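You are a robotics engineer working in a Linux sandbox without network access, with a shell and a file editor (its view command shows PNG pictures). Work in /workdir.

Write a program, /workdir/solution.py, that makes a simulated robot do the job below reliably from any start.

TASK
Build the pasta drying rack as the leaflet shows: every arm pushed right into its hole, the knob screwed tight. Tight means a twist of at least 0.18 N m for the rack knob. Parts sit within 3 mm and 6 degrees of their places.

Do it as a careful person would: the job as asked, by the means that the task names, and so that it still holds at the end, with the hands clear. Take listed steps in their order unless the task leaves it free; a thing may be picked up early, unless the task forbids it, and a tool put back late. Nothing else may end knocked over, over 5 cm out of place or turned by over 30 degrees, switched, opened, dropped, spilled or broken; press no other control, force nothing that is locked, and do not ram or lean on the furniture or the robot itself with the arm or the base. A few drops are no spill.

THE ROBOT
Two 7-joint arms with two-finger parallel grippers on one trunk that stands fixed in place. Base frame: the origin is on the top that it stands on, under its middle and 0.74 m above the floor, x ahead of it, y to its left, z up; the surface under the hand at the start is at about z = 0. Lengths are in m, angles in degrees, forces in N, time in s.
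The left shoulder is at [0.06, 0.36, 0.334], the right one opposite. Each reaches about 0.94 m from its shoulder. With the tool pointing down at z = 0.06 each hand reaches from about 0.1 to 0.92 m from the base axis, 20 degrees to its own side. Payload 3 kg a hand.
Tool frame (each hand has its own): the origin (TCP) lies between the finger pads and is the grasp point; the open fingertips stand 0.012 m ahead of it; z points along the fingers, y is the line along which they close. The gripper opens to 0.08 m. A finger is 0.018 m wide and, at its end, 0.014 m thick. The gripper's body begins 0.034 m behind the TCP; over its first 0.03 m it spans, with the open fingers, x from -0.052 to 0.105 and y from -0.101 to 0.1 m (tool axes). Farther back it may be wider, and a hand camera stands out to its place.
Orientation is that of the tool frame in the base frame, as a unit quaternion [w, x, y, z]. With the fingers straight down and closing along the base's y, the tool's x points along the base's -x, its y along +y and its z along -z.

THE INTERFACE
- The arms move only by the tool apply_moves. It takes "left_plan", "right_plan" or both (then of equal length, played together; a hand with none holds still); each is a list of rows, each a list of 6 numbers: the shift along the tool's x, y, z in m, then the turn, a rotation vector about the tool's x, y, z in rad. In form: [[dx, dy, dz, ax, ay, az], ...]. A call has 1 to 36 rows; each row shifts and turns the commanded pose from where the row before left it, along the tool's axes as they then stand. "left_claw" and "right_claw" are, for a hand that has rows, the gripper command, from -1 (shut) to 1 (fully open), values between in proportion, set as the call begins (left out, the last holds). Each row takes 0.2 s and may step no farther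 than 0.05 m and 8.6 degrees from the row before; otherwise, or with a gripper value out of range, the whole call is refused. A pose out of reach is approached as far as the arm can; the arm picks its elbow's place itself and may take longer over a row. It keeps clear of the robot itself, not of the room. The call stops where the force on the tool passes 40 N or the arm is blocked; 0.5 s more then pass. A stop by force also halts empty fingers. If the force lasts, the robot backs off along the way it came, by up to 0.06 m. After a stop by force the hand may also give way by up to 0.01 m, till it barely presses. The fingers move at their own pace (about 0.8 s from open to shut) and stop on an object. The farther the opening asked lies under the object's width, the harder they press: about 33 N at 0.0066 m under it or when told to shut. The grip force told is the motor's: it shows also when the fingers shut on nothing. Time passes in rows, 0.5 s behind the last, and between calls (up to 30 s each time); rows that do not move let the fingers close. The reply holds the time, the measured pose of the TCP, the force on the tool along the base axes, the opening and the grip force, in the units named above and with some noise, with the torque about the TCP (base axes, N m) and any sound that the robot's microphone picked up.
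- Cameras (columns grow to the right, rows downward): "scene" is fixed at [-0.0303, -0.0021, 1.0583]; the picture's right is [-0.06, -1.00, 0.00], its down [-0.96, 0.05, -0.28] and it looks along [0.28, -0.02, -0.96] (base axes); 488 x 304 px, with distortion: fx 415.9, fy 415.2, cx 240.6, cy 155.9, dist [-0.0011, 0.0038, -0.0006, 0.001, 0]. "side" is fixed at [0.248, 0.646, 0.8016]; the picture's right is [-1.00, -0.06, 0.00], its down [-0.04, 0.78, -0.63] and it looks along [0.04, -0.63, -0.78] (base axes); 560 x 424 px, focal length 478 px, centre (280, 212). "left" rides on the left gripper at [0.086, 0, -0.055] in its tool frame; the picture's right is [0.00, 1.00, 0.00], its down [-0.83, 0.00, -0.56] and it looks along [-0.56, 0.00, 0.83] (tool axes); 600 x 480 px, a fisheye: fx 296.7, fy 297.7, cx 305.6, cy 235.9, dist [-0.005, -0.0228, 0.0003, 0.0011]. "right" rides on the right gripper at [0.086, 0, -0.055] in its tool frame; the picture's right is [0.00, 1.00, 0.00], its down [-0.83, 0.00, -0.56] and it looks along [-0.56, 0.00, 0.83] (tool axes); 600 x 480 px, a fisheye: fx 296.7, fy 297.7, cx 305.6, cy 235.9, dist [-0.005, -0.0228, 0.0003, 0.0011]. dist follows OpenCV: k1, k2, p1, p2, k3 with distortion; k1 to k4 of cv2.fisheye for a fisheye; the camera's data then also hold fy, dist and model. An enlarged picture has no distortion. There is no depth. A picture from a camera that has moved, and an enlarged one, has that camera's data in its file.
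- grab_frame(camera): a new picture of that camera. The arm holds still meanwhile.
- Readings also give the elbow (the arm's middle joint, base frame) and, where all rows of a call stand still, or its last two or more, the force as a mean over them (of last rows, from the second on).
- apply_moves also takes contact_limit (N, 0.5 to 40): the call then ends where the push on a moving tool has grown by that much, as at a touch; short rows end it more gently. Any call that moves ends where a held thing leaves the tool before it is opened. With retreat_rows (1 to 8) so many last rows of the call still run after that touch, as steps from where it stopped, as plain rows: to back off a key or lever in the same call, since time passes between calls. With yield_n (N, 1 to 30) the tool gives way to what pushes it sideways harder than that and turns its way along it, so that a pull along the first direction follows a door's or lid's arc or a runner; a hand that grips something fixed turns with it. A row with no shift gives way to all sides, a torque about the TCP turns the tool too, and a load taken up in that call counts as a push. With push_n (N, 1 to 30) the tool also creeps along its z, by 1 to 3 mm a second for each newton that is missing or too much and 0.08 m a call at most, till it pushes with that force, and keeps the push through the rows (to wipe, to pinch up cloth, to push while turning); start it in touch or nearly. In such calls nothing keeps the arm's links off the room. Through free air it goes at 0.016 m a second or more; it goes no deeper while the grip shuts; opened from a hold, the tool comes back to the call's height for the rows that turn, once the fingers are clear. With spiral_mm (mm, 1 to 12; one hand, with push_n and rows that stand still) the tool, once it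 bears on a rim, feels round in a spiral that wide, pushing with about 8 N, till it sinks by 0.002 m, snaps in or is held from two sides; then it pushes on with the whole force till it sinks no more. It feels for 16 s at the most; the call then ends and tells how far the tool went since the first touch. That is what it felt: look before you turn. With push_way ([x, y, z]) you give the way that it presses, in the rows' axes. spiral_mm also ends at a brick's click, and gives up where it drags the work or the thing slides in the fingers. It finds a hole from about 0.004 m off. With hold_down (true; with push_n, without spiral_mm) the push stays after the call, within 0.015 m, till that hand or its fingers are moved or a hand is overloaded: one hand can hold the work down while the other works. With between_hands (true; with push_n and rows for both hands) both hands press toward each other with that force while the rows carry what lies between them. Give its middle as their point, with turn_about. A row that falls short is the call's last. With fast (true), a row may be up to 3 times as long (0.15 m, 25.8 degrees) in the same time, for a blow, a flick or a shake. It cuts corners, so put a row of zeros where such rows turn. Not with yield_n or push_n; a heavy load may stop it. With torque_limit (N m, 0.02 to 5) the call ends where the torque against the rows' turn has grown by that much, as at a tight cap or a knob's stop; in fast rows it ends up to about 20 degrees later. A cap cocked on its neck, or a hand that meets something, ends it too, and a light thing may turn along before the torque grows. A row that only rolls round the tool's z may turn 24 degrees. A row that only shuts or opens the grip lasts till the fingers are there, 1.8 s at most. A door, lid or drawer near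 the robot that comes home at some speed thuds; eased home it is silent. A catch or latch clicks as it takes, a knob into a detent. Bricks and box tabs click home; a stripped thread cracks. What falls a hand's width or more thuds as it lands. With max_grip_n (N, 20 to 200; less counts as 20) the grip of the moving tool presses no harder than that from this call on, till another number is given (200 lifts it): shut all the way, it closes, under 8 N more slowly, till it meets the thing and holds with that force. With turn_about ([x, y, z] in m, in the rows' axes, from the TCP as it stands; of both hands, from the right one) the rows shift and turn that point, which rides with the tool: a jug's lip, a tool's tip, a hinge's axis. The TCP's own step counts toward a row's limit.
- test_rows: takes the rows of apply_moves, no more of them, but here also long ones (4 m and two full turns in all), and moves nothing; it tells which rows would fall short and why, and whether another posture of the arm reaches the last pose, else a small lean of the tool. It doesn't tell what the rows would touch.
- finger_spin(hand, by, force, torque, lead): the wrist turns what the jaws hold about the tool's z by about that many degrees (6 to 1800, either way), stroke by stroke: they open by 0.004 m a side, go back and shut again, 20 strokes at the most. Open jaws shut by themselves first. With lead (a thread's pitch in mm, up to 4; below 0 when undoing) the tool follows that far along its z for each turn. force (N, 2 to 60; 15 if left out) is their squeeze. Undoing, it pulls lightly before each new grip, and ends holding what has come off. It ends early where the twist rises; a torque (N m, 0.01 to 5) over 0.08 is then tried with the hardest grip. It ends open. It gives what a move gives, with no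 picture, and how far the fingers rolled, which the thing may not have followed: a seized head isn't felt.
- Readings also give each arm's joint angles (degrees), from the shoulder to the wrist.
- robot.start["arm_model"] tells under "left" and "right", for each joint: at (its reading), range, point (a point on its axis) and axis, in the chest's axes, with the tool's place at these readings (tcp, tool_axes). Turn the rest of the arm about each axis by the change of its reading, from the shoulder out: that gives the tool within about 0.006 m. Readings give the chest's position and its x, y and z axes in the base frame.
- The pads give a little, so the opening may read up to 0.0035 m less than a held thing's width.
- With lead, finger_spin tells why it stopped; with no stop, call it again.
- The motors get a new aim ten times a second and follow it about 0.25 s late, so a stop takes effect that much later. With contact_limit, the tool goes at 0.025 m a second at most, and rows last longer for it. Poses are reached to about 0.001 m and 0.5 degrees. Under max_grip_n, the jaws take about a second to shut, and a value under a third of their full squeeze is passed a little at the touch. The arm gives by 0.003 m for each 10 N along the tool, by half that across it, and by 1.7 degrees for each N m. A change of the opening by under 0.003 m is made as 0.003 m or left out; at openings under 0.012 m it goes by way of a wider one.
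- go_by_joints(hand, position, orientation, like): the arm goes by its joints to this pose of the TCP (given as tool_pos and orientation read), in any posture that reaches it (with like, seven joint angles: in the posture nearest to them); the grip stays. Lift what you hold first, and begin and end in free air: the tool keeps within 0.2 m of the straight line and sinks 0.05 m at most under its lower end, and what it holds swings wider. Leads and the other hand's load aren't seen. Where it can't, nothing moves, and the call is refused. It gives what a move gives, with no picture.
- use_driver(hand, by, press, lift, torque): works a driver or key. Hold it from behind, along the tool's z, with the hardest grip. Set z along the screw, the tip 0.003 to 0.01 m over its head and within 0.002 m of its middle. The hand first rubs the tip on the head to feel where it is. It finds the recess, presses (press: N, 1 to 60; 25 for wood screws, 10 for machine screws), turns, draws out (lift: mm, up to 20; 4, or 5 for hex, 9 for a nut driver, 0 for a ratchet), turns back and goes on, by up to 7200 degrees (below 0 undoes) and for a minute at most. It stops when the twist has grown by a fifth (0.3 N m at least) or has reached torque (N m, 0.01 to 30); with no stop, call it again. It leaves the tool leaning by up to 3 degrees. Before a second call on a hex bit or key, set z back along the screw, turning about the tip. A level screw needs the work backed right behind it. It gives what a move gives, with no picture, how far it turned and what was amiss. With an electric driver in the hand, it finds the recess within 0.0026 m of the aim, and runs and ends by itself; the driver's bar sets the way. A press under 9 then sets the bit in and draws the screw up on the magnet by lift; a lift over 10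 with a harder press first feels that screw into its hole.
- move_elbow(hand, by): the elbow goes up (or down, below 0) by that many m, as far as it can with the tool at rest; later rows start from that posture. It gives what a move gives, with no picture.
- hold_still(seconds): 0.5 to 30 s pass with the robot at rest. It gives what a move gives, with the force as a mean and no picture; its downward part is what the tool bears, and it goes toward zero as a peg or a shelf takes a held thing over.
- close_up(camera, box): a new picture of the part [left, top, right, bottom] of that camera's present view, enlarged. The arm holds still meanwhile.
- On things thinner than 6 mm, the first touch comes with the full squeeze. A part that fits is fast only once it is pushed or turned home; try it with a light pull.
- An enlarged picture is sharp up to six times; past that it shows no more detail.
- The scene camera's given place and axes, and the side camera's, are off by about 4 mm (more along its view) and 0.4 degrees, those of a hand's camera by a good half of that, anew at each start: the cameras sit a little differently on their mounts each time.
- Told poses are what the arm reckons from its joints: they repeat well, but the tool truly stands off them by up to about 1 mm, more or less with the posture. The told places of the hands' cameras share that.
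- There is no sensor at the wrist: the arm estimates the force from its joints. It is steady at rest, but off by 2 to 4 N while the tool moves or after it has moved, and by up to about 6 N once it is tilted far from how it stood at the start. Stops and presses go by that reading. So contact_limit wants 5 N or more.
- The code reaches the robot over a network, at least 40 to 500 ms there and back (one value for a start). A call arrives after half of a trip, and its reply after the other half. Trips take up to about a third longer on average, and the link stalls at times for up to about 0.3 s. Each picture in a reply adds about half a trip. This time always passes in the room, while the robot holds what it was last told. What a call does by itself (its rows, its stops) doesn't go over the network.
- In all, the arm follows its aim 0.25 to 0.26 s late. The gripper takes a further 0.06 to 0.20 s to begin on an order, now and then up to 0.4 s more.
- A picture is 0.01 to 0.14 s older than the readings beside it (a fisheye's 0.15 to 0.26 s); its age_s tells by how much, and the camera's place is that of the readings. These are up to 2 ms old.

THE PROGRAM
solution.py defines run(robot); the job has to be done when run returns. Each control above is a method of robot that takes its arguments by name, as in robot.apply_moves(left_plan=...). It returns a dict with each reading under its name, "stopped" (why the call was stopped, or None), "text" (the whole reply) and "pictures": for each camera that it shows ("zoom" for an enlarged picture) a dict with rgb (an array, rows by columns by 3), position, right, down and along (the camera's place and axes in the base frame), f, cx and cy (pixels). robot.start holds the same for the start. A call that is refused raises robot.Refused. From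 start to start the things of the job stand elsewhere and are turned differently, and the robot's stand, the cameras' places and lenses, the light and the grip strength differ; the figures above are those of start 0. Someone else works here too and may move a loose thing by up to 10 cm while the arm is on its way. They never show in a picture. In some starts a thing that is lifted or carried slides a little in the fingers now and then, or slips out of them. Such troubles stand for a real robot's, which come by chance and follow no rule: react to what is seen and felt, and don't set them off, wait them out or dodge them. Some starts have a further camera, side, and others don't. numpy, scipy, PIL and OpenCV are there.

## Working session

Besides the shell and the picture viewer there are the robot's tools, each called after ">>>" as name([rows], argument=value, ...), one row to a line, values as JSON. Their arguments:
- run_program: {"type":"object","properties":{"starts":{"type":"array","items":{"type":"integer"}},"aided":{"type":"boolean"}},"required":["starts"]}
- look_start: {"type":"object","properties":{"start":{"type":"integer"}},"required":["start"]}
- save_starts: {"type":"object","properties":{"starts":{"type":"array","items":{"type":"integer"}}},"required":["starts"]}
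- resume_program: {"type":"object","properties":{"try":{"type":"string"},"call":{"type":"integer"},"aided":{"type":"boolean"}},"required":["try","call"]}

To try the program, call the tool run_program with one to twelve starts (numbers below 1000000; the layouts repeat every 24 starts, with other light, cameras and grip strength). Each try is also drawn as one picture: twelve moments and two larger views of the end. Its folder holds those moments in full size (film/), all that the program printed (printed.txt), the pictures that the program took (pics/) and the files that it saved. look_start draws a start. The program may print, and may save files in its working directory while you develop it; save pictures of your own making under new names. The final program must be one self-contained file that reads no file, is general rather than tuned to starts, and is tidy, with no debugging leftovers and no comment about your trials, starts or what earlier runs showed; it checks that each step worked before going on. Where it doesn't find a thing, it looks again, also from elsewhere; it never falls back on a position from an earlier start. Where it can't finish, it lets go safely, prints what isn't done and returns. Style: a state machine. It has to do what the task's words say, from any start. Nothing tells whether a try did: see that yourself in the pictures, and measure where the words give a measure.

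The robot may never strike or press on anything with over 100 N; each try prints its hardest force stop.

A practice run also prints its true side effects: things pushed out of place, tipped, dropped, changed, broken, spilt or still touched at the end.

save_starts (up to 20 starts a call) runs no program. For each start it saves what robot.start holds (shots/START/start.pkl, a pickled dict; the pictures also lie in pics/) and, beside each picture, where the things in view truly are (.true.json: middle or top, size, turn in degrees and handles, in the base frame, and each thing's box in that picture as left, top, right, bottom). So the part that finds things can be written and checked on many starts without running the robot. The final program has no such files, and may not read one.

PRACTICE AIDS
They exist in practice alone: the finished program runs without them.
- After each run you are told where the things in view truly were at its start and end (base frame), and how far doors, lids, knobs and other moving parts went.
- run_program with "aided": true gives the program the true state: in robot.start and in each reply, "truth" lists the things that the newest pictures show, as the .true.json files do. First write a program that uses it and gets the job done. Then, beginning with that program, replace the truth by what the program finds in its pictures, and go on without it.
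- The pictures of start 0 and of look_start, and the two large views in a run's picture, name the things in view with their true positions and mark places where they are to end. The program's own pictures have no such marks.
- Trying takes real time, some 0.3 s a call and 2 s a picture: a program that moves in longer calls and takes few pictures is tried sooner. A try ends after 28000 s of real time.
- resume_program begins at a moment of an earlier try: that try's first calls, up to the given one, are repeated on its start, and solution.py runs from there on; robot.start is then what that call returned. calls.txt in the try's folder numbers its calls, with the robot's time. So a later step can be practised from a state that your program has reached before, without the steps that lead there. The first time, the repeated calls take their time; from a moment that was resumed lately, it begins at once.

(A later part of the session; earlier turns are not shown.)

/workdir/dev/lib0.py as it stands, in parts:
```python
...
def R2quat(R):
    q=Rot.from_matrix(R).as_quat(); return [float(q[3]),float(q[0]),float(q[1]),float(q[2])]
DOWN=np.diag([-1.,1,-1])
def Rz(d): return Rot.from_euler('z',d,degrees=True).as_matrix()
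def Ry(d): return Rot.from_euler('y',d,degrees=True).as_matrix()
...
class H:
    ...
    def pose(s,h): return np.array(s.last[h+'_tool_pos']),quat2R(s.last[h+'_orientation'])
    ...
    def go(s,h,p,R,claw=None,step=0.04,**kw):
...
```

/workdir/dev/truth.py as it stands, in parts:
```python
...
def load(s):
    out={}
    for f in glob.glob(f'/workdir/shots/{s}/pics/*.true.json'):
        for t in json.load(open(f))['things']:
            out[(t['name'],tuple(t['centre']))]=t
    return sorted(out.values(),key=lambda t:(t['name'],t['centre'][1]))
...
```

>>> run_program(starts=[5])

```text
start 5: the program ran to its end; ended at 8 s after 14 calls; force stops 0; side effects: none; picture: runs/004_start5/film.png
truly, at the start (base frame, m): pasta rack stand middle [0.334, -0.051, 0.141], turned -120.0 degrees; green rack hub middle [0.057, 0.129, 0.013], turned -69.0 degrees; rack arm middle [0.39, 0.34, 0.024], turned 0.0 degrees; rack arm middle [0.368, -0.223, 0.024], turned 3.0 degrees; rack arm middle [0.39, 0.3, 0.024], turned 0.0 degrees; rack arm middle [0.37, -0.263, 0.024], turned 3.0 degrees; rack spacer middle [0.216, -0.231, 0.019], turned 72.0 degrees; white rack hub middle [0.248, 0.33, 0.021], turned -60.0 degrees; rack arm middle [0.39, 0.26, 0.024], turned 0.0 degrees; rack arm middle [0.373, -0.303, 0.024], turned 3.0 degrees; rack arm middle [0.39, 0.22, 0.024], turned 0.0 degrees; rack arm middle [0.375, -0.343, 0.024], turned 3.0 degrees; rack spacer middle [0.262, -0.35, 0.019], turned 154.0 degrees; red rack hub middle [0.245, 0.203, 0.021], turned 88.0 degrees; rack arm middle [0.39, 0.18, 0.024], turned 0.0 degrees; rack arm middle [0.378, -0.383, 0.024], turned 3.0 degrees
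truly, at the end (base frame, m): pasta rack stand middle [0.334, -0.051, 0.141], turned -120.0 degrees; green rack hub middle [0.057, 0.129, 0.013], turned -69.0 degrees; rack arm middle [0.39, 0.34, 0.024], turned 0.0 degrees; rack arm middle [0.368, -0.223, 0.024], turned 3.0 degrees; rack arm middle [0.39, 0.3, 0.024], turned 0.0 degrees; rack arm middle [0.37, -0.263, 0.024], turned 3.0 degrees; rack spacer middle [0.216, -0.231, 0.019], turned 72.0 degrees; white rack hub middle [0.248, 0.33, 0.021], turned -60.0 degrees; rack arm middle [0.39, 0.26, 0.024], turned 0.0 degrees; rack arm middle [0.373, -0.303, 0.024], turned 3.0 degrees; rack arm middle [0.39, 0.22, 0.024], turned 0.0 degrees; rack arm middle [0.375, -0.343, 0.024], turned 3.0 degrees; rack spacer middle [0.262, -0.35, 0.019], turned 154.0 degrees; red rack hub middle [0.245, 0.203, 0.021], turned 88.0 degrees; rack arm middle [0.39, 0.18, 0.024], turned 0.0 degrees; rack arm middle [0.378, -0.383, 0.024], turned 3.0 degrees
1, 71.5, -9.4]
left_elbow: [-0.0212, 0.3679, 0.6501]
right_tool_pos: [0.6421, -0.1617, 0.3359]
right_orientation: [0.0, 0.0, 1.0, 0.0]
right_force: [-0.5, -0.2, 0.5]
right_moment: [-0.03, -0.06, 0.04]
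right_width: 0.08
right_gripper_force: 0.1
right_joint angles: [13.6, 11.5, 5.6, 103.1, -1.2, 65.5, 19.6]
right_elbow: [0.1971, -0.3179, 0.6269]
left joints allow a turn about the tool's z of: [250.0, -190.0]
chest position: [-0.0, -0.0, 0.3339]
chest axes: [[1.0, 0.0001, 0.0], [-0.0001, 1.0, 0.0], [0.0, 0.0, 1.0]]
dict_keys(['stopped', 'text', 'time', 'left_tool_pos', 'left_orientation', 'left_force', 'left_moment', 'left_width', 'left_gripper_force', 'left_joint angles', 'left_elbow', 'right_tool_pos', 'right_orientation', 'right_force', 'right_moment', 'right_width', 'right_gripper_force', 'right_joint angles', 'right_elbow', "left joints allow a turn about the tool's z of", 'chest position', 'chest axes', 'pictures']) dict_keys([])
taken
0.80 times; it has an f, cx and cy of its own
{'position': array([ 0.334 , -0.0706,  0.4141]), 'right': array([8.0e-04, 1.0e+00, 1.3e-03]), 'down': array([ 0.826 , -0.0014,  0.5637]), 'along': array([ 5.637e-01,  6.000e-04, -8.260e-01]), 'f': 236.4, 'cx': 506.9, 'cy': 506.9, 'age_s': 0.203, 'rgb': (600, 600, 3)}
0.80 times; it has an f, cx and cy of its own
{'position': array([ 0.3342, -0.0706,  0.4142]), 'right': array([6.0e-04, 1.0e+00, 1.4e-03]), 'down': array([ 0.8264, -0.0013,  0.5632]), 'along': array([ 5.632e-01,  8.000e-04, -8.264e-01]), 'f': 238.8, 'cx': 87.7, 'cy': 511.9, 'age_s': 0.203, 'rgb': (600, 600, 3)}
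0.86 times; it has an f, cx and cy of its own
{'position': array([ 0.3343, -0.0706,  0.4142]), 'right': array([5.0e-04, 1.0e+00, 1.5e-03]), 'down': array([ 0.8266, -0.0012,  0.5629]), 'along': array([ 0.5629,  0.0009, -0.8266]), 'f': 254.4, 'cx': 545.4, 'cy': 54.3, 'age_s': 0.204, 'rgb': (600, 600, 3)}
0.86 times; it has an f, cx and cy of its own
{'position': array([ 0.3344, -0.0706,  0.4145]), 'right': array([7.0e-04, 1.0e+00, 1.4e-03]), 'down': array([ 0.8267, -0.0013,  0.5627]), 'along': array([ 5.627e-01,  8.000e-04, -8.267e-01]), 'f': 255.8, 'cx': 51.2, 'cy': 51.2, 'age_s': 0.194, 'rgb': (600, 600, 3)}
3.08 times; it has an f, cx and cy of its own
{'position': array([-0.0228,  0.0067,  1.028 ]), 'right': array([-0.1026, -0.9947,  0.    ]), 'down': array([-0.9164,  0.0945, -0.389 ]), 'along': array([ 0.3869, -0.0399, -0.9213]), 'f': 945.0, 'cx': 276.7, 'cy': 357.1, 'age_s': 0.03, 'rgb': (308, 488, 3)}
```

```bash
cd /workdir; ls runs/004_start5 runs/004_start5/pics; cat runs/004_start5/calls.txt; cat runs/004_start5/printed.txt | head -40
```

```text
runs/004_start5:
calls.txt
film
film.png
pics
printed.txt
solution.py

runs/004_start5/pics:
000_left.json
000_left.png
000_right.json
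000_right.png
000_scene.json
000_scene.png
000_side.json
000_side.png
003_right.json
003_right.png
004_zoom.json
004_zoom.png
005_zoom.json
005_zoom.png
006_zoom.json
006_zoom.png
007_zoom.json
007_zoom.png
010_scene.json
010_scene.png
011_zoom.json
011_zoom.png
012_zoom.json
012_zoom.png
013_zoom.json
013_zoom.png
014_zoom.json
014_zoom.png
015_zoom.json
015_zoom.png
1 1.8 s apply_moves
2 3.7 s apply_moves
3 3.8 s grab_frame
4 3.9 s close_up
5 4.0 s close_up
6 4.1 s close_up
7 4.2 s close_up
8 6.9 s apply_moves
9 7.0 s grab_frame
10 7.1 s close_up
11 7.2 s close_up
12 7.3 s close_up
13 7.4 s close_up
14 7.5 s close_up
time: 1.8
left_tool_pos: [0.4501, 0.4505, 0.3999]
left_orientation: [0.001, 0.0, 1.0, -0.002]
left_force: [0.6, -0.8, 0.6]
left_moment: [0.2, 0.19, -0.07]
left_width: 0.08
left_gripper_force: 0.1
left_joint angles: [-3.1, -28.8, -8.6, 137.0, -4.1, 71.5, -9.4]
left_elbow: [-0.0212, 0.3679, 0.6501]
right_tool_pos: [0.6421, -0.1617, 0.3359]
right_orientation: [0.0, 0.0, 1.0, 0.0]
right_force: [-0.5, -0.2, 0.5]
right_moment: [-0.03, -0.06, 0.04]
right_width: 0.08
right_gripper_force: 0.1
right_joint angles: [13.6, 11.5, 5.6, 103.1, -1.2, 65.5, 19.6]
right_elbow: [0.1971, -0.3179, 0.6269]
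left joints allow a turn about the tool's z of: [250.0, -190.0]
chest position: [-0.0, -0.0, 0.3339]
chest axes: [[1.0, 0.0001, 0.0], [-0.0001, 1.0, 0.0], [0.0, 0.0, 1.0]]
dict_keys(['stopped', 'text', 'time', 'left_tool_pos', 'left_orientation', 'left_force', 'left_moment', 'left_width', 'left_gripper_force', 'left_joint angles', 'left_elbow', 'right_tool_pos', 'right_orientation', 'right_force', 'right_moment', 'right_width', 'right_gripper_force', 'right_joint angles', 'right_elbow', "left joints allow a turn about the tool's z of", 'chest position', 'chest axes', 'pictures']) dict_keys([])
taken
0.80 times; it has an f, cx and cy of its own
{'position': array([ 0.334 , -0.0706,  0.4141]), 'right': array([8.0e-04, 1.0e+00, 1.3e-03]), 'down': array([ 0.826 , -0.0014,  0.5637]), 'along': array([ 5.637e-01,  6.000e-04, -8.260e-01]), 'f': 236.4, 'cx': 506.9, 'cy': 506.9, 'age_s': 0.203, 'rgb': (600, 600, 3)}
0.80 times; it has an f, cx and cy of its own
{'position': array([ 0.3342, -0.0706,  0.4142]), 'right': array([6.0e-04, 1.0e+00, 1.4e-03]), 'down': array([ 0.8264, -0.0013,  0.5632]), 'along': array([ 5.632e-01,  8.000e-04, -8.264e-01]), 'f': 238.8, 'cx': 87.7, 'cy': 511.9, 'age_s': 0.203, 'rgb': (600, 600, 3)}
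0.86 times; it has an f, cx and cy of its own
{'position': array([ 0.3343, -0.0706,  0.4142]), 'right': array([5.0e-04, 1.0e+00, 1.5e-03]), 'down': array([ 0.8266, -0.0012,  0.5629]), 'along': array([ 0.5629,  0.0009, -0.8266]), 'f': 254.4, 'cx': 545.4, 'cy': 54.3, 'age_s': 0.204, 'rgb': (600, 600, 3)}
0.86 times; it has an f, cx and cy of its own
{'position': array([ 0.3344, -0.0706,  0.4145]), 'right': array([7.0e-04, 1.0e+00, 1.4e-03]), 'down': array([ 0.8267, -0.0013,  0.5627]), 'along': array([ 5.627e-01,  8.000e-04, -8.267e-01]), 'f': 255.8, 'cx': 51.2, 'cy': 51.2, 'age_s': 0.194, 'rgb': (600, 600, 3)}
3.08 times; it has an f, cx and cy of its own
{'position': array([-0.0228,  0.0067,  1.028 ]), 'right': array([-0.1026, -0.9947,  0.    ]), 'down': array([-0.9164,  0.0945, -0.389 ]), 'along': array([ 0.3869, -0.0399, -0.9213]), 'f': 945.0, 'cx': 276.7, 'cy': 357.1, 'age_s': 0.03, 'rgb': (308, 488, 3)}
```

```bash
cd /workdir/runs/004_start5/pics; python3 -c "
import cv2,numpy as np
ims=[cv2.imread(f'0{i}_zoom.png') for i in (12,14,13,15)]
M=np.vstack([np.hstack(ims[:2]),np.hstack(ims[2:])])
cv2.imwrite('/workdir/dev/v.png',cv2.resize(M,None,fx=1.6,fy=1.6,interpolation=cv2.INTER_CUBIC))
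im=cv2.imread('003_right.png'); cv2.imwrite('/workdir/dev/v2.png',cv2.resize(im[::-1,::-1],None,fx=2,fy=2,interpolation=cv2.INTER_CUBIC))
"
```

```text
(no output)
```

View /workdir/dev/v.png

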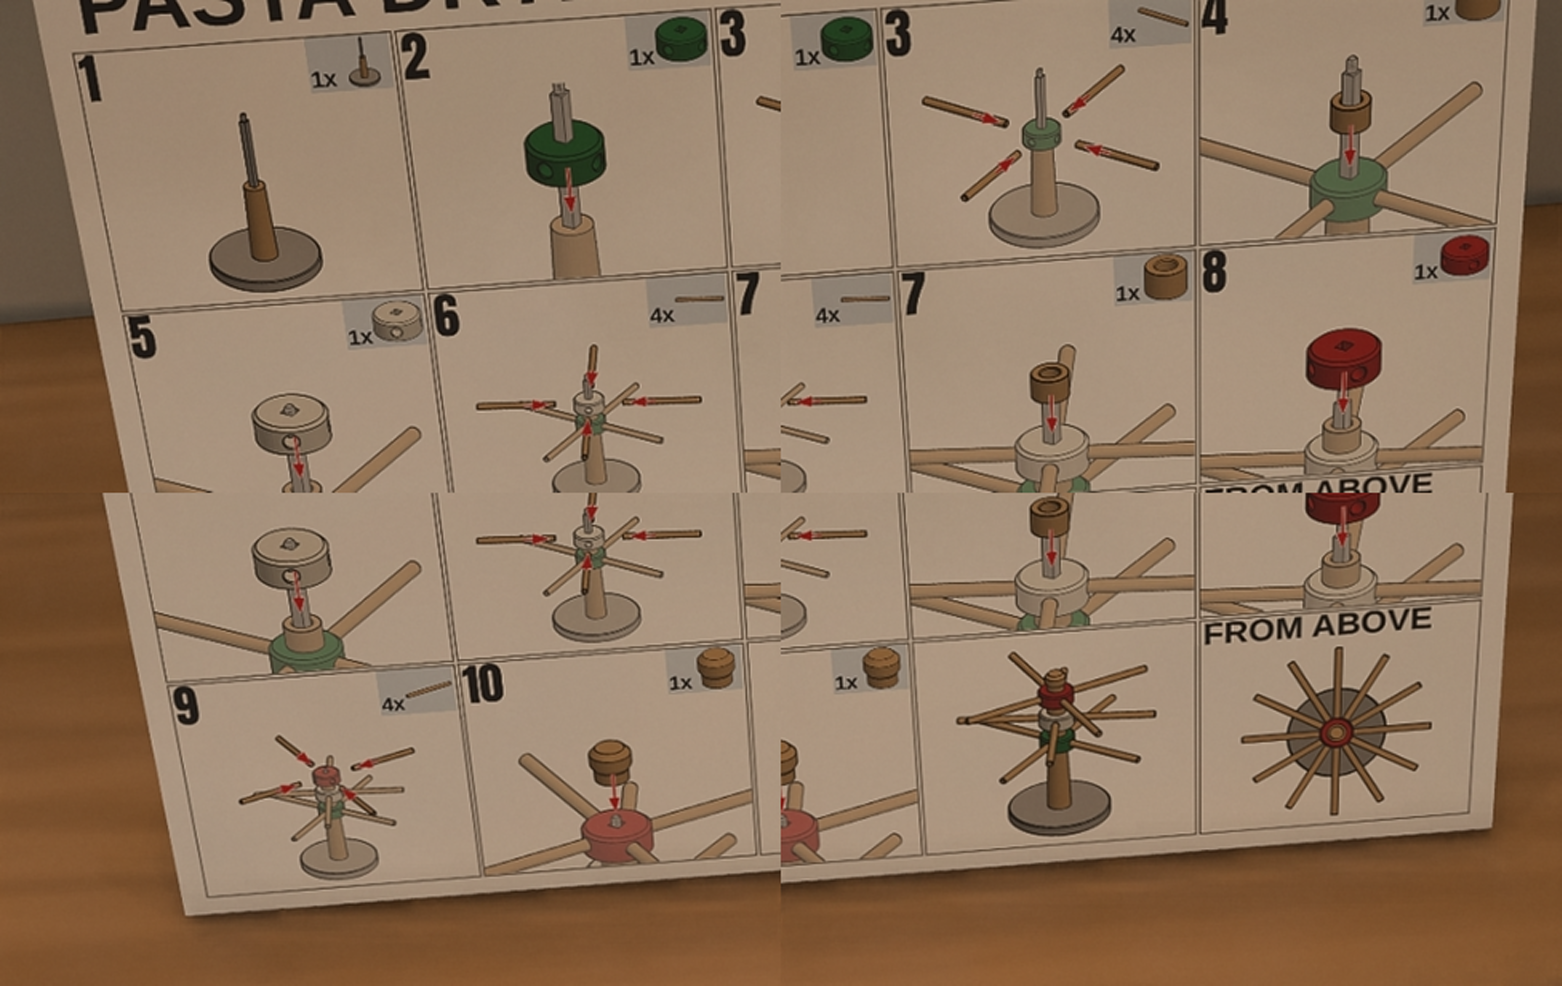

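View /workdir/dev/v2.png

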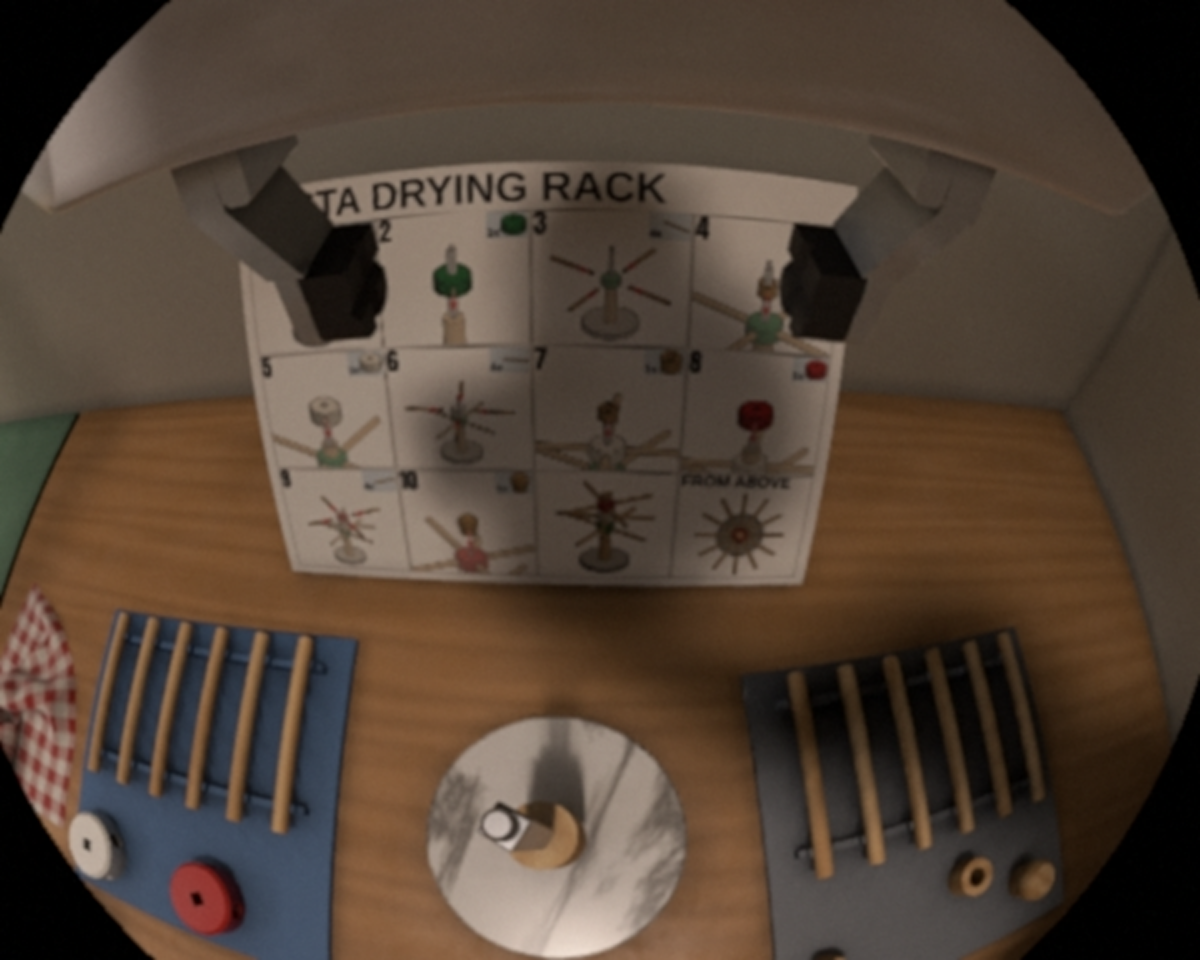

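```bash
cd /workdir; cat >> dev/lib0.py <<'E'
def project(pic,P):
    P=np.atleast_2d(P)-pic['position']
    x,y,z=P@pic['right'],P@pic['down'],P@pic['along']
    if pic.get('model')=='fisheye':
        r=np.hypot(x,y)+1e-12; t=np.arctan2(r,z); k=pic['dist']; t2=t*t
        td=t*(1+t2*(k[0]+t2*(k[1]+t2*(k[2]+t2*k[3]))))
        u,v=td*x/r,td*y/r
    else: u,v=x/z,y/z
    return np.stack([pic['cx']+pic['f']*u,pic['cy']+pic.get('fy',pic['f'])*v],-1)
CAM=np.array([0.086,0,-0.055]); 
def campic(h,hand):
    p,R=h.pose(hand); d=dict(h.r.start['pictures'][hand]) if hand in h.r.start['pictures'] else None
    d['position']=p+R@CAM; d['right']=R@np.array([0,1.,0]); d['down']=R@np.array([-0.827,0,-0.562]); d['along']=R@np.array([-0.562,0,0.827])
    return d
def zoom(h,cam,P,half):
    pic=campic(h,cam) if cam in('left','right') else h.r.start['pictures'][cam]
    P=np.array(P,float); c=project(pic,P)[0]; s=half/np.linalg.norm(P-pic['position'])*pic['f']
    Hh,W=pic['rgb'].shape[:2]
    box=[max(0,c[0]-s),max(0,c[1]-s),min(W,c[0]+s),min(Hh,c[1]+s)]
    r=h.r.close_up(camera=cam,box=[int(round(b)) for b in box]); print('zoom',cam,P,np.round(box),r['text'])
    return r['pictures']['zoom']
E
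cat dev/lib0.py > solution.py; cat >> solution.py <<'E'
def run(robot):
    h=H(robot)
    S=np.array([0.334,-0.051,0])
    h.go('right',[0.42,-0.45,0.40],DOWN)
    h.go('left',[0.45,0.45,0.40],DOWN)
    zoom(h,'side',S+[0,0,0.14],0.17)
    zoom(h,'side',S+[0,0,0.25],0.06)
    h.go('left',[0.248,0.33,0.12],DOWN)
    robot.grab_frame(camera='left')
    zoom(h,'left',[0.248,0.33,0.021],0.045)
    zoom(h,'left',[0.245,0.203,0.021],0.045)
    h.go('left',[0.36,0.26,0.12],DOWN)
    robot.grab_frame(camera='left')
    zoom(h,'left',[0.33,0.26,0.021],0.045)
    zoom(h,'left',[0.45,0.26,0.021],0.045)
    # side views of the post
    R=Rz(-90)@DOWN
    h.go('left',[0.334,0.2,0.33],R)
    R=Rz(-90)@Ry(-56)@DOWN
    h.go('left',[0.334,0.07,0.31],R)
    robot.grab_frame(camera='left')
    zoom(h,'left',S+[0,0,0.265],0.03)
    zoom(h,'left',S+[0,0,0.2],0.1)
    zoom(h,'left',S+[0,0,0.15],0.04)
    zoom(h,'left',S+[0,0,0.03],0.1)
    h.go('left',[0.334,0.3,0.35],R)
    h.go('right',[0.27,-0.39,0.12],DOWN)
    robot.grab_frame(camera='right')
    zoom(h,'right',[0.262,-0.35,0.019],0.03)
    zoom(h,'right',[0.262,-0.41,0.019],0.035)
E
```

```text
(no output)
```

>>> run_program(starts=[5])

```text
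start 5: the program ran to its end; ended at 20 s after 24 calls; force stops 0; side effects: none; picture: runs/005_start5/film.png
truly, at the start (base frame, m): pasta rack stand middle [0.334, -0.051, 0.141], turned -120.0 degrees; green rack hub middle [0.057, 0.129, 0.013], turned -69.0 degrees; rack arm middle [0.39, 0.34, 0.024], turned 0.0 degrees; rack arm middle [0.368, -0.223, 0.024], turned 3.0 degrees; rack arm middle [0.39, 0.3, 0.024], turned 0.0 degrees; rack arm middle [0.37, -0.263, 0.024], turned 3.0 degrees; rack spacer middle [0.216, -0.231, 0.019], turned 72.0 degrees; white rack hub middle [0.248, 0.33, 0.021], turned -60.0 degrees; rack arm middle [0.39, 0.26, 0.024], turned 0.0 degrees; rack arm middle [0.373, -0.303, 0.024], turned 3.0 degrees; rack arm middle [0.39, 0.22, 0.024], turned 0.0 degrees; rack arm middle [0.375, -0.343, 0.024], turned 3.0 degrees; rack spacer middle [0.262, -0.35, 0.019], turned 154.0 degrees; red rack hub middle [0.245, 0.203, 0.021], turned 88.0 degrees; rack arm middle [0.39, 0.18, 0.024], turned 0.0 degrees; rack arm middle [0.378, -0.383, 0.024], turned 3.0 degrees
truly, at the end (base frame, m): pasta rack stand middle [0.334, -0.051, 0.141], turned -120.0 degrees; green rack hub middle [0.057, 0.129, 0.013], turned -69.0 degrees; rack arm middle [0.39, 0.34, 0.024], turned 0.0 degrees; rack arm middle [0.368, -0.223, 0.024], turned 3.0 degrees; rack arm middle [0.39, 0.3, 0.024], turned 0.0 degrees; rack arm middle [0.37, -0.263, 0.024], turned 3.0 degrees; rack spacer middle [0.216, -0.231, 0.019], turned 72.0 degrees; white rack hub middle [0.248, 0.33, 0.021], turned -60.0 degrees; rack arm middle [0.39, 0.26, 0.024], turned 0.0 degrees; rack arm middle [0.373, -0.303, 0.024], turned 3.0 degrees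; rack arm middle [0.39, 0.22, 0.024], turned 0.0 degrees; rack arm middle [0.375, -0.343, 0.024], turned 3.0 degrees; rack spacer middle [0.262, -0.35, 0.019], turned 154.0 degrees; red rack hub middle [0.245, 0.203, 0.021], turned 88.0 degrees; rack arm middle [0.39, 0.18, 0.024], turned 0.0 degrees; rack arm middle [0.378, -0.383, 0.024], turned 3.0 degrees
zoom side [ 0.334 -0.051  0.14 ] [183. 141. 299. 257.] 3.65 times; it has an f, cx and cy of its own
zoom side [ 0.334 -0.051  0.25 ] [217. 153. 260. 196.] 9.86 times; it has an f, cx and cy of its own
zoom left [0.248 0.33  0.021] [203.  33. 311. 142.] 3.72 times; it has an f, cx and cy of its own
zoom left [0.245 0.203 0.021] [ 78.  57. 169. 148.] 2.83 times; it has an f, cx and cy of its own
zoom left [0.33  0.26  0.021] [146. 132. 244. 230.] 4.81 times; it has an f, cx and cy of its own
zoom left [0.45  0.26  0.021] [177. 241. 256. 321.] 6.52 times; it has an f, cx and cy of its own
zoom left [ 0.334 -0.051  0.265] [265. 189. 348. 271.] 7.12 times; it has an f, cx and cy of its own
zoom left [ 0.334 -0.051  0.2  ] [175.  12. 437. 275.] 1.63 times; it has an f, cx and cy of its own
zoom left [ 0.334 -0.051  0.15 ] [258.  37. 354. 134.] 4.49 times; it has an f, cx and cy of its own
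zoom left [ 0.334 -0.051  0.03 ] [213.   0. 398.  82.] 2.35 times; it has an f, cx and cy of its own
STOP stopped in row 8 (right hand): the arm was blocked (forearm on something outside); the commanded pose is now the measured one
zoom right [ 0.262 -0.35   0.019] [339.  69. 412. 142.] 5.95 times; it has an f, cx and cy of its own
zoom right [ 0.262 -0.41   0.019] [256.  59. 343. 147.] 5.32 times; it has an f, cx and cy of its own
```

```bash
cd /workdir; cat > dev/tile.py <<'E'
import cv2,numpy as np,sys,glob
# usage: tile.py out cols size files...   (prefix r: rotates 180)
out=sys.argv[1]; cols=int(sys.argv[2]); S=int(sys.argv[3]); ims=[]
import json,os
for f in sys.argv[4:]:
    im=cv2.imread(f)
    j=f[:-4]+'.json'
    if os.path.exists(j):
        d=json.load(open(j))
        if d['down'][2]>0: im=im[::-1,::-1].copy()
    k=S/max(im.shape[:2]); im=cv2.resize(im,None,fx=k,fy=k,interpolation=cv2.INTER_AREA if k<1 else cv2.INTER_CUBIC)
    cv2.putText(im,os.path.basename(f)[:-4],(4,16),0,0.5,(0,255,255),1)
    ims.append(im)
hh=max(i.shape[0] for i in ims); ww=max(i.shape[1] for i in ims)
ims=[cv2.copyMakeBorder(i,0,hh-i.shape[0],0,ww-i.shape[1],0) for i in ims]
while len(ims)%cols: ims.append(np.zeros_like(ims[0]))
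cv2.imwrite(out,np.vstack([np.hstack(ims[i:i+cols]) for i in range(0,len(ims),cols)]))
E
python3 dev/tile.py dev/v.png 4 480 runs/005_start5/pics/*zoom.png
```

```text
(no output)
```

View /workdir/dev/v.png

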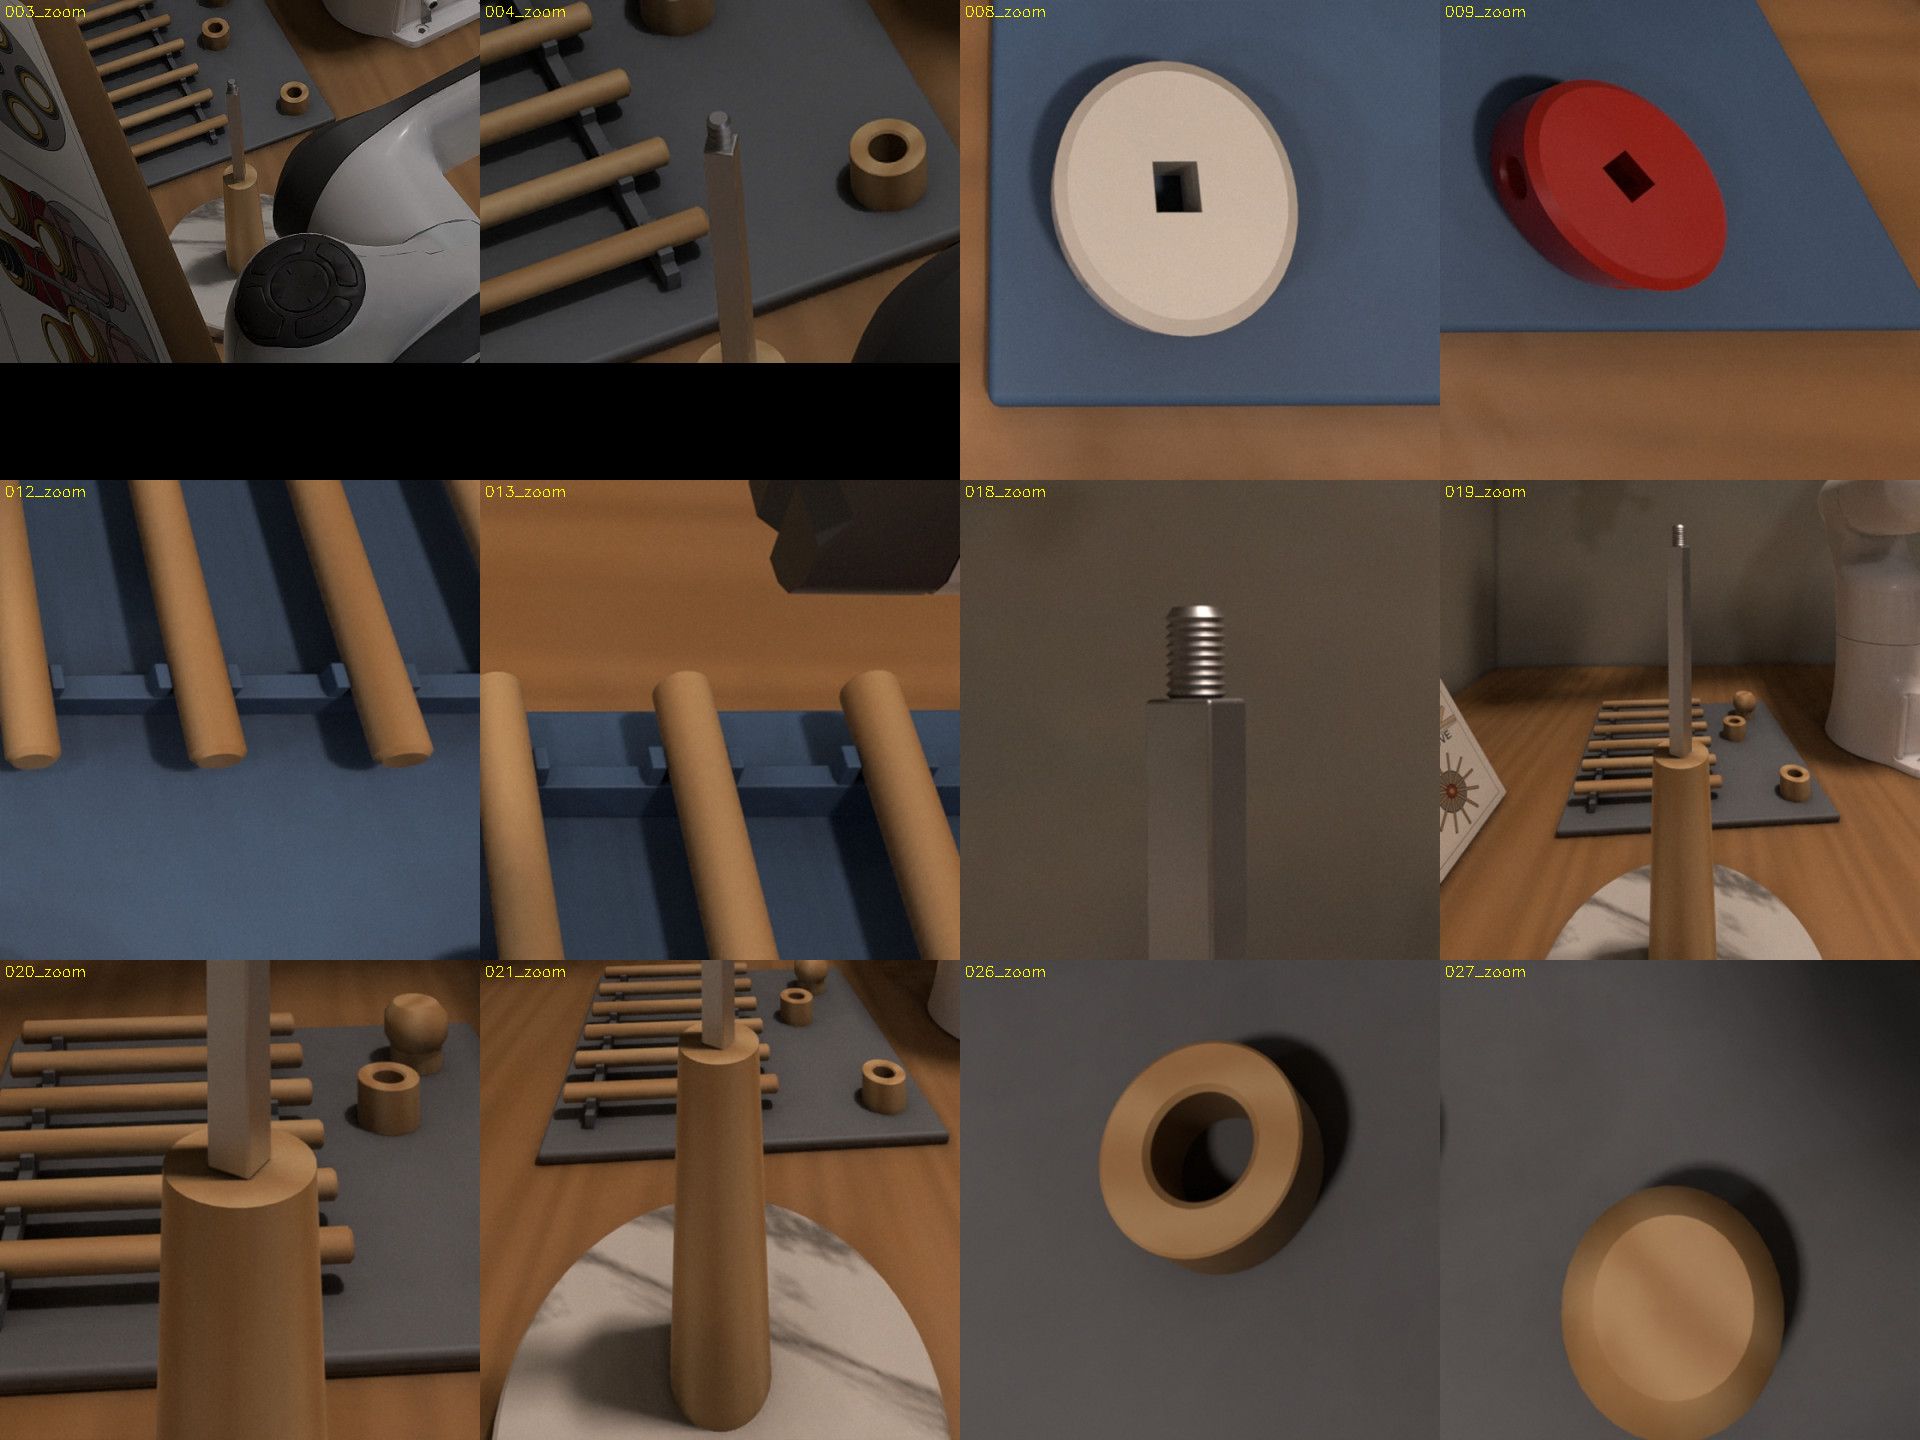

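View /workdir/runs/005_start5/film.png

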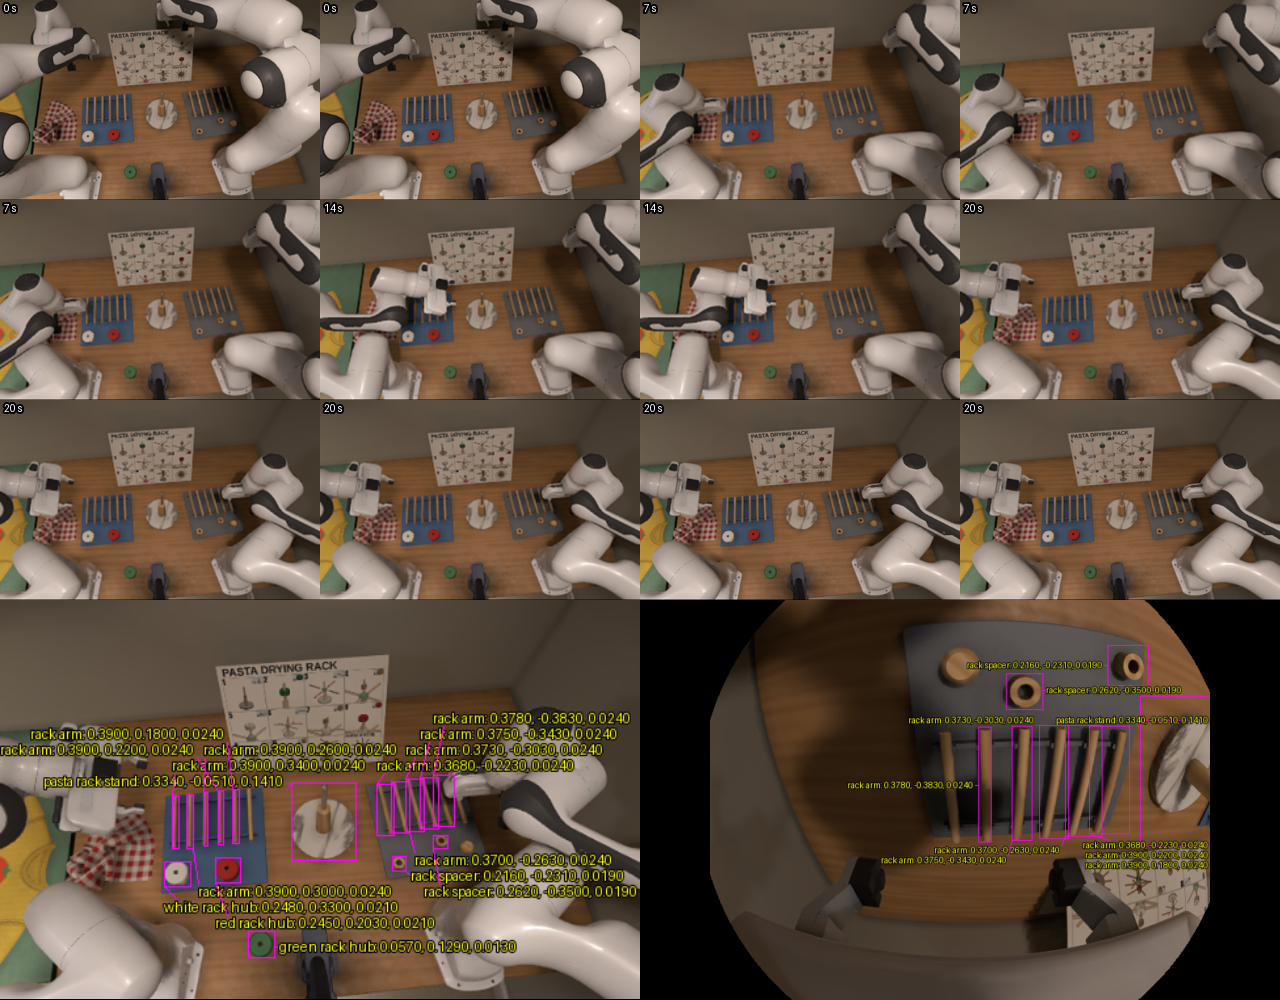

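```bash
cd /workdir; cat > dev/vis.py <<'E'
import json,cv2,numpy as np,sys,pickle
sys.path.insert(0,'/workdir/dev')
def loadpic(f):
    d=json.load(open(f[:-4]+'.json'))
    d={k:(np.array(v) if isinstance(v,list) else v) for k,v in d.items()}
    d['rgb']=cv2.imread(f)[...,::-1].copy(); return d
def project(pic,P):
    P=np.asarray(P,float)-pic['position']
    x,y,z=P@pic['right'],P@pic['down'],P@pic['along']
    if pic.get('model')=='fisheye':
        r=np.hypot(x,y)+1e-12; t=np.arctan2(r,z); k=pic['dist']; t2=t*t
        td=t*(1+t2*(k[0]+t2*(k[1]+t2*(k[2]+t2*k[3]))))
        td=np.where(t>1.4,10,td)
        u,v=td*x/r,td*y/r
    else:
        z=np.maximum(z,1e-6); u,v=x/z,y/z
        if 'dist' in pic:
            k1,k2,p1,p2,k3=pic['dist']; r2=u*u+v*v; g=1+r2*(k1+r2*(k2+r2*k3))
            u,v=u*g+2*p1*u*v+p2*(r2+2*u*u),v*g+p1*(r2+2*v*v)+2*p2*u*v
    return np.stack([pic['cx']+pic['f']*u,pic['cy']+pic.get('fy',pic['f'])*v],-1)
def ray(pic,uv):
    uv=np.asarray(uv,float)
    u=(uv[...,0]-pic['cx'])/pic['f']; v=(uv[...,1]-pic['cy'])/pic.get('fy',pic['f'])
    if pic.get('model')=='fisheye':
        td=np.hypot(u,v)+1e-12; t=td.copy(); k=pic['dist']
        for _ in range(10):
            t2=t*t; t=td/(1+t2*(k[0]+t2*(k[1]+t2*(k[2]+t2*k[3]))))
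        x,y,z=np.sin(t)*u/td,np.sin(t)*v/td,np.cos(t)
    else: x,y,z=u,v,np.ones_like(u)
    d=x[...,None]*pic['right']+y[...,None]*pic['down']+z[...,None]*pic['along']
    return d/np.linalg.norm(d,axis=-1,keepdims=True)
def onz(pic,uv,z):
    d=ray(pic,uv); return pic['position']+d*((z-pic['position'][2])/d[...,2])[...,None]
def top(pic,z=0,xr=(-0.2,0.9),yr=(-1,0.8),res=0.002,grid=True):
    xs=np.arange(xr[1],xr[0],-res); ys=np.arange(yr[1],yr[0],-res)
    X,Y=np.meshgrid(xs,ys,indexing='ij')
    uv=project(pic,np.stack([X,Y,X*0+z],-1)).astype(np.float32)
    im=cv2.remap(pic['rgb'],uv[...,0],uv[...,1],cv2.INTER_LINEAR)
    if grid:
        for x in np.arange(np.ceil(xr[0]*10)/10,xr[1],0.1):
            r=int(round((xr[1]-x)/res)); im[r:r+1,::4]=(0,255,255); cv2.putText(im,f'{x:.1f}',(2,r),0,0.4,(255,255,0))
        for y in np.arange(np.ceil(yr[0]*10)/10,yr[1],0.1):
            c=int(round((yr[1]-y)/res)); im[::4,c:c+1]=(0,255,255); cv2.putText(im,f'{y:.1f}',(c,12),0,0.4,(255,255,0))
    return im
def start(s): return pickle.load(open(f'/workdir/shots/{s}/start.pkl','rb'))
def save(f,im): cv2.imwrite(f,im[...,::-1])
E
python3 -c "
import sys; sys.path.insert(0,'dev')
from vis import *
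ims=[top(loadpic('runs/004_start5/pics/010_scene.png')),top(loadpic('runs/004_start5/pics/003_right.png')),top(start(17)['pictures']['scene']),top(start(13)['pictures']['scene'])]
save('dev/v.png',np.vstack([np.hstack(ims[:2]),np.hstack(ims[2:])]))
"
```

```text
(no output)
```

View /workdir/dev/v.png

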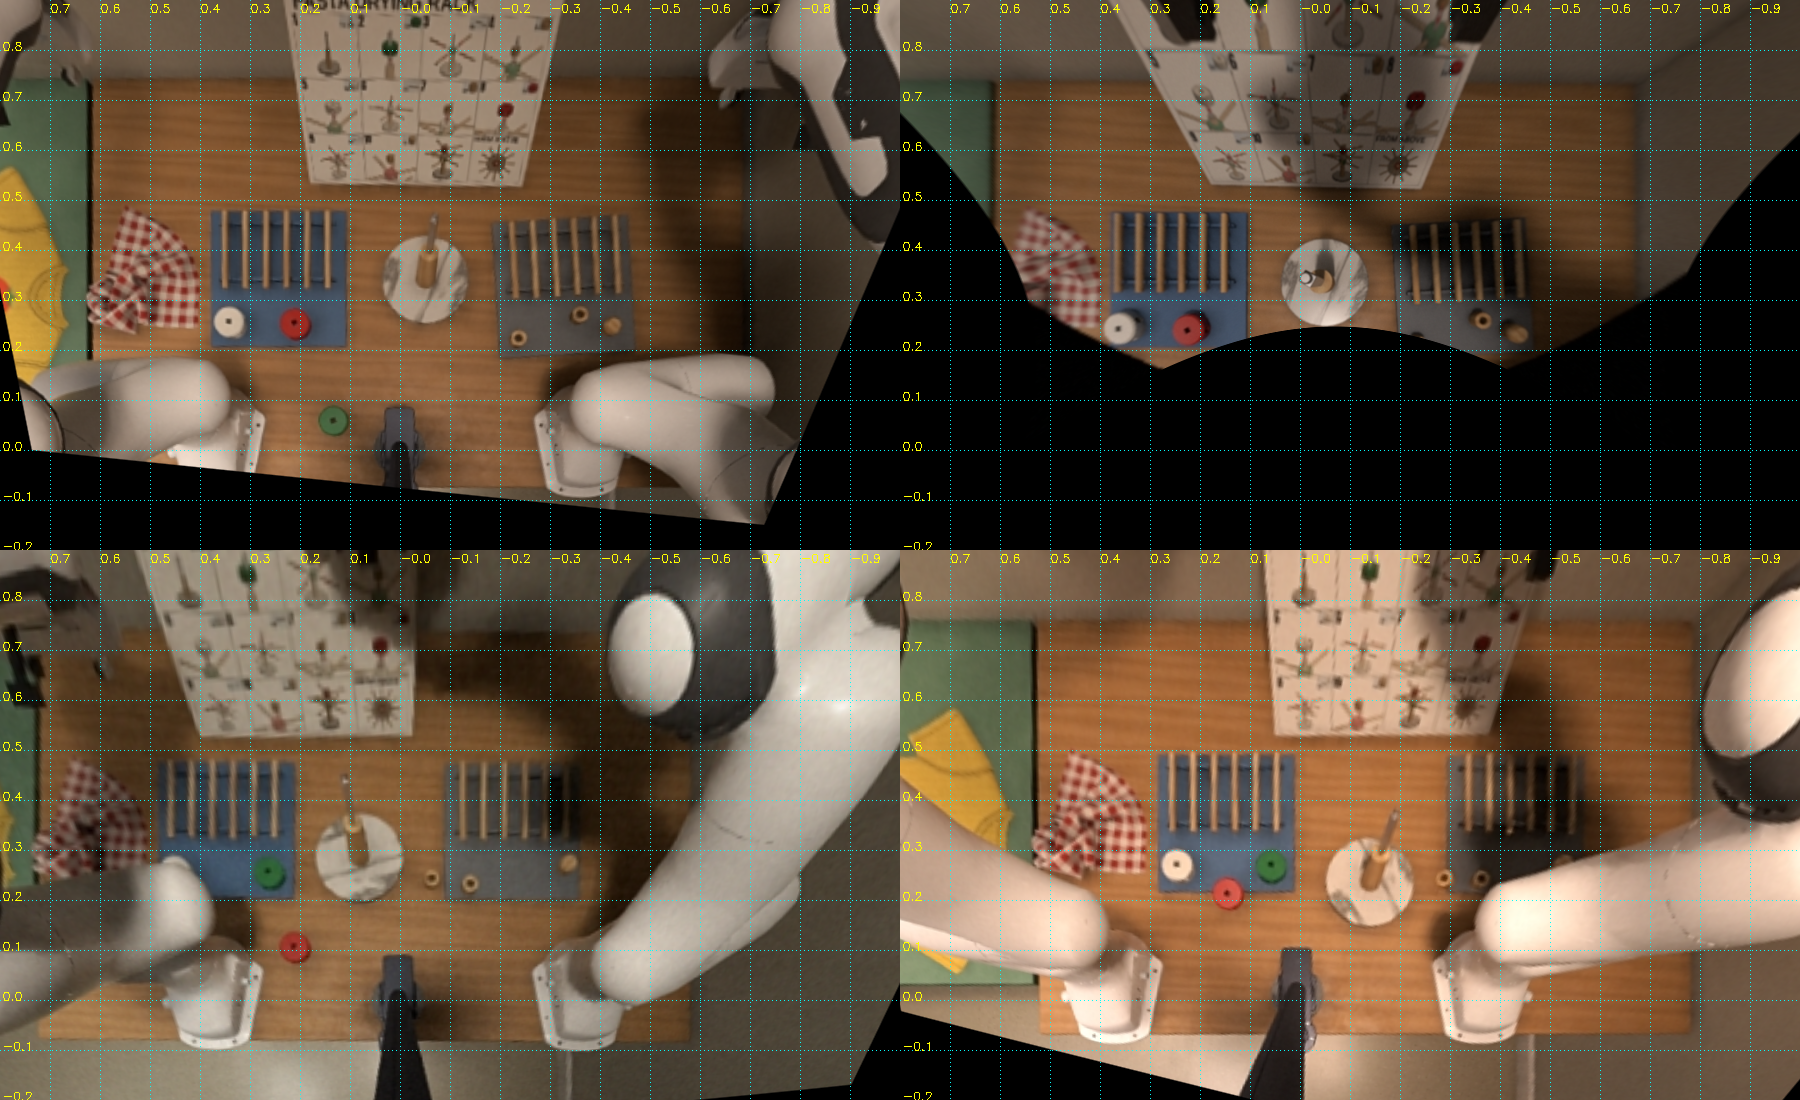

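```bash
cd /workdir; cat dev/lib0.py > solution.py; cat >> solution.py <<'E'
def run(robot):
    h=H(robot)
    def pj(a): print(a,h.last['time'],h.last[a+'_tool_pos'],h.last[a+'_joint angles'],h.last[a+'_elbow'])
    h.go('right',[0.42,-0.30,0.36],DOWN); pj('right')
    # look forward and up
    for p,R in (([0.40,0.35,0.40],Ry(-60)@DOWN),([0.42,0.35,0.62],Ry(-70)@DOWN),([0.30,0.2,0.55],Rz(-45)@Ry(-60)@DOWN),([0.42,0.05,0.40],Rz(-90)@Ry(-56)@DOWN)):
        h.go('left',p,R); pj('left')
        robot.grab_frame(camera='left')
    h.go('left',[0.42,0.0,0.40],Rz(-90)@Ry(-56)@DOWN); pj('left')
    zoom(h,'left',[0.42,-0.30,0.44],0.16)
    h.go('right',[0.42,-0.30,0.36],Rz(90)@DOWN); pj('right')
    zoom(h,'left',[0.42,-0.30,0.44],0.16)
    zoom(h,'left',[0.42,-0.30,0.39],0.07)
    h.go('right',[0.42,-0.30,0.36],Rz(90)@DOWN,claw=-1); pj('right')
    robot.hold_still(seconds=1)
    zoom(h,'left',[0.42,-0.30,0.39],0.07)
    h.go('left',[0.35,0.2,0.36],Rz(-150)@Ry(-20)@DOWN); pj('left')
    robot.grab_frame(camera='left')
    h.go('left',[0.35,0.25,0.2],Rz(-150)@Ry(-20)@DOWN); pj('left')
    robot.grab_frame(camera='left')
    h.last=robot.go_by_joints(hand='left',position=[0.4,0.3,0.3],orientation=R2quat(DOWN)); print(h.last['text']); pj('left')
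    for tgt in ([0.42,0.3,-0.2],[0.8,0.3,0.3],[0.334,-0.051,0.2]):
        p,R=h.pose('left')
        print(robot.test_rows(left_plan=[[*map(float,R.T@(np.array(tgt)-p)),0,0,0]])['text'])
E
```

```text
(no output)
```

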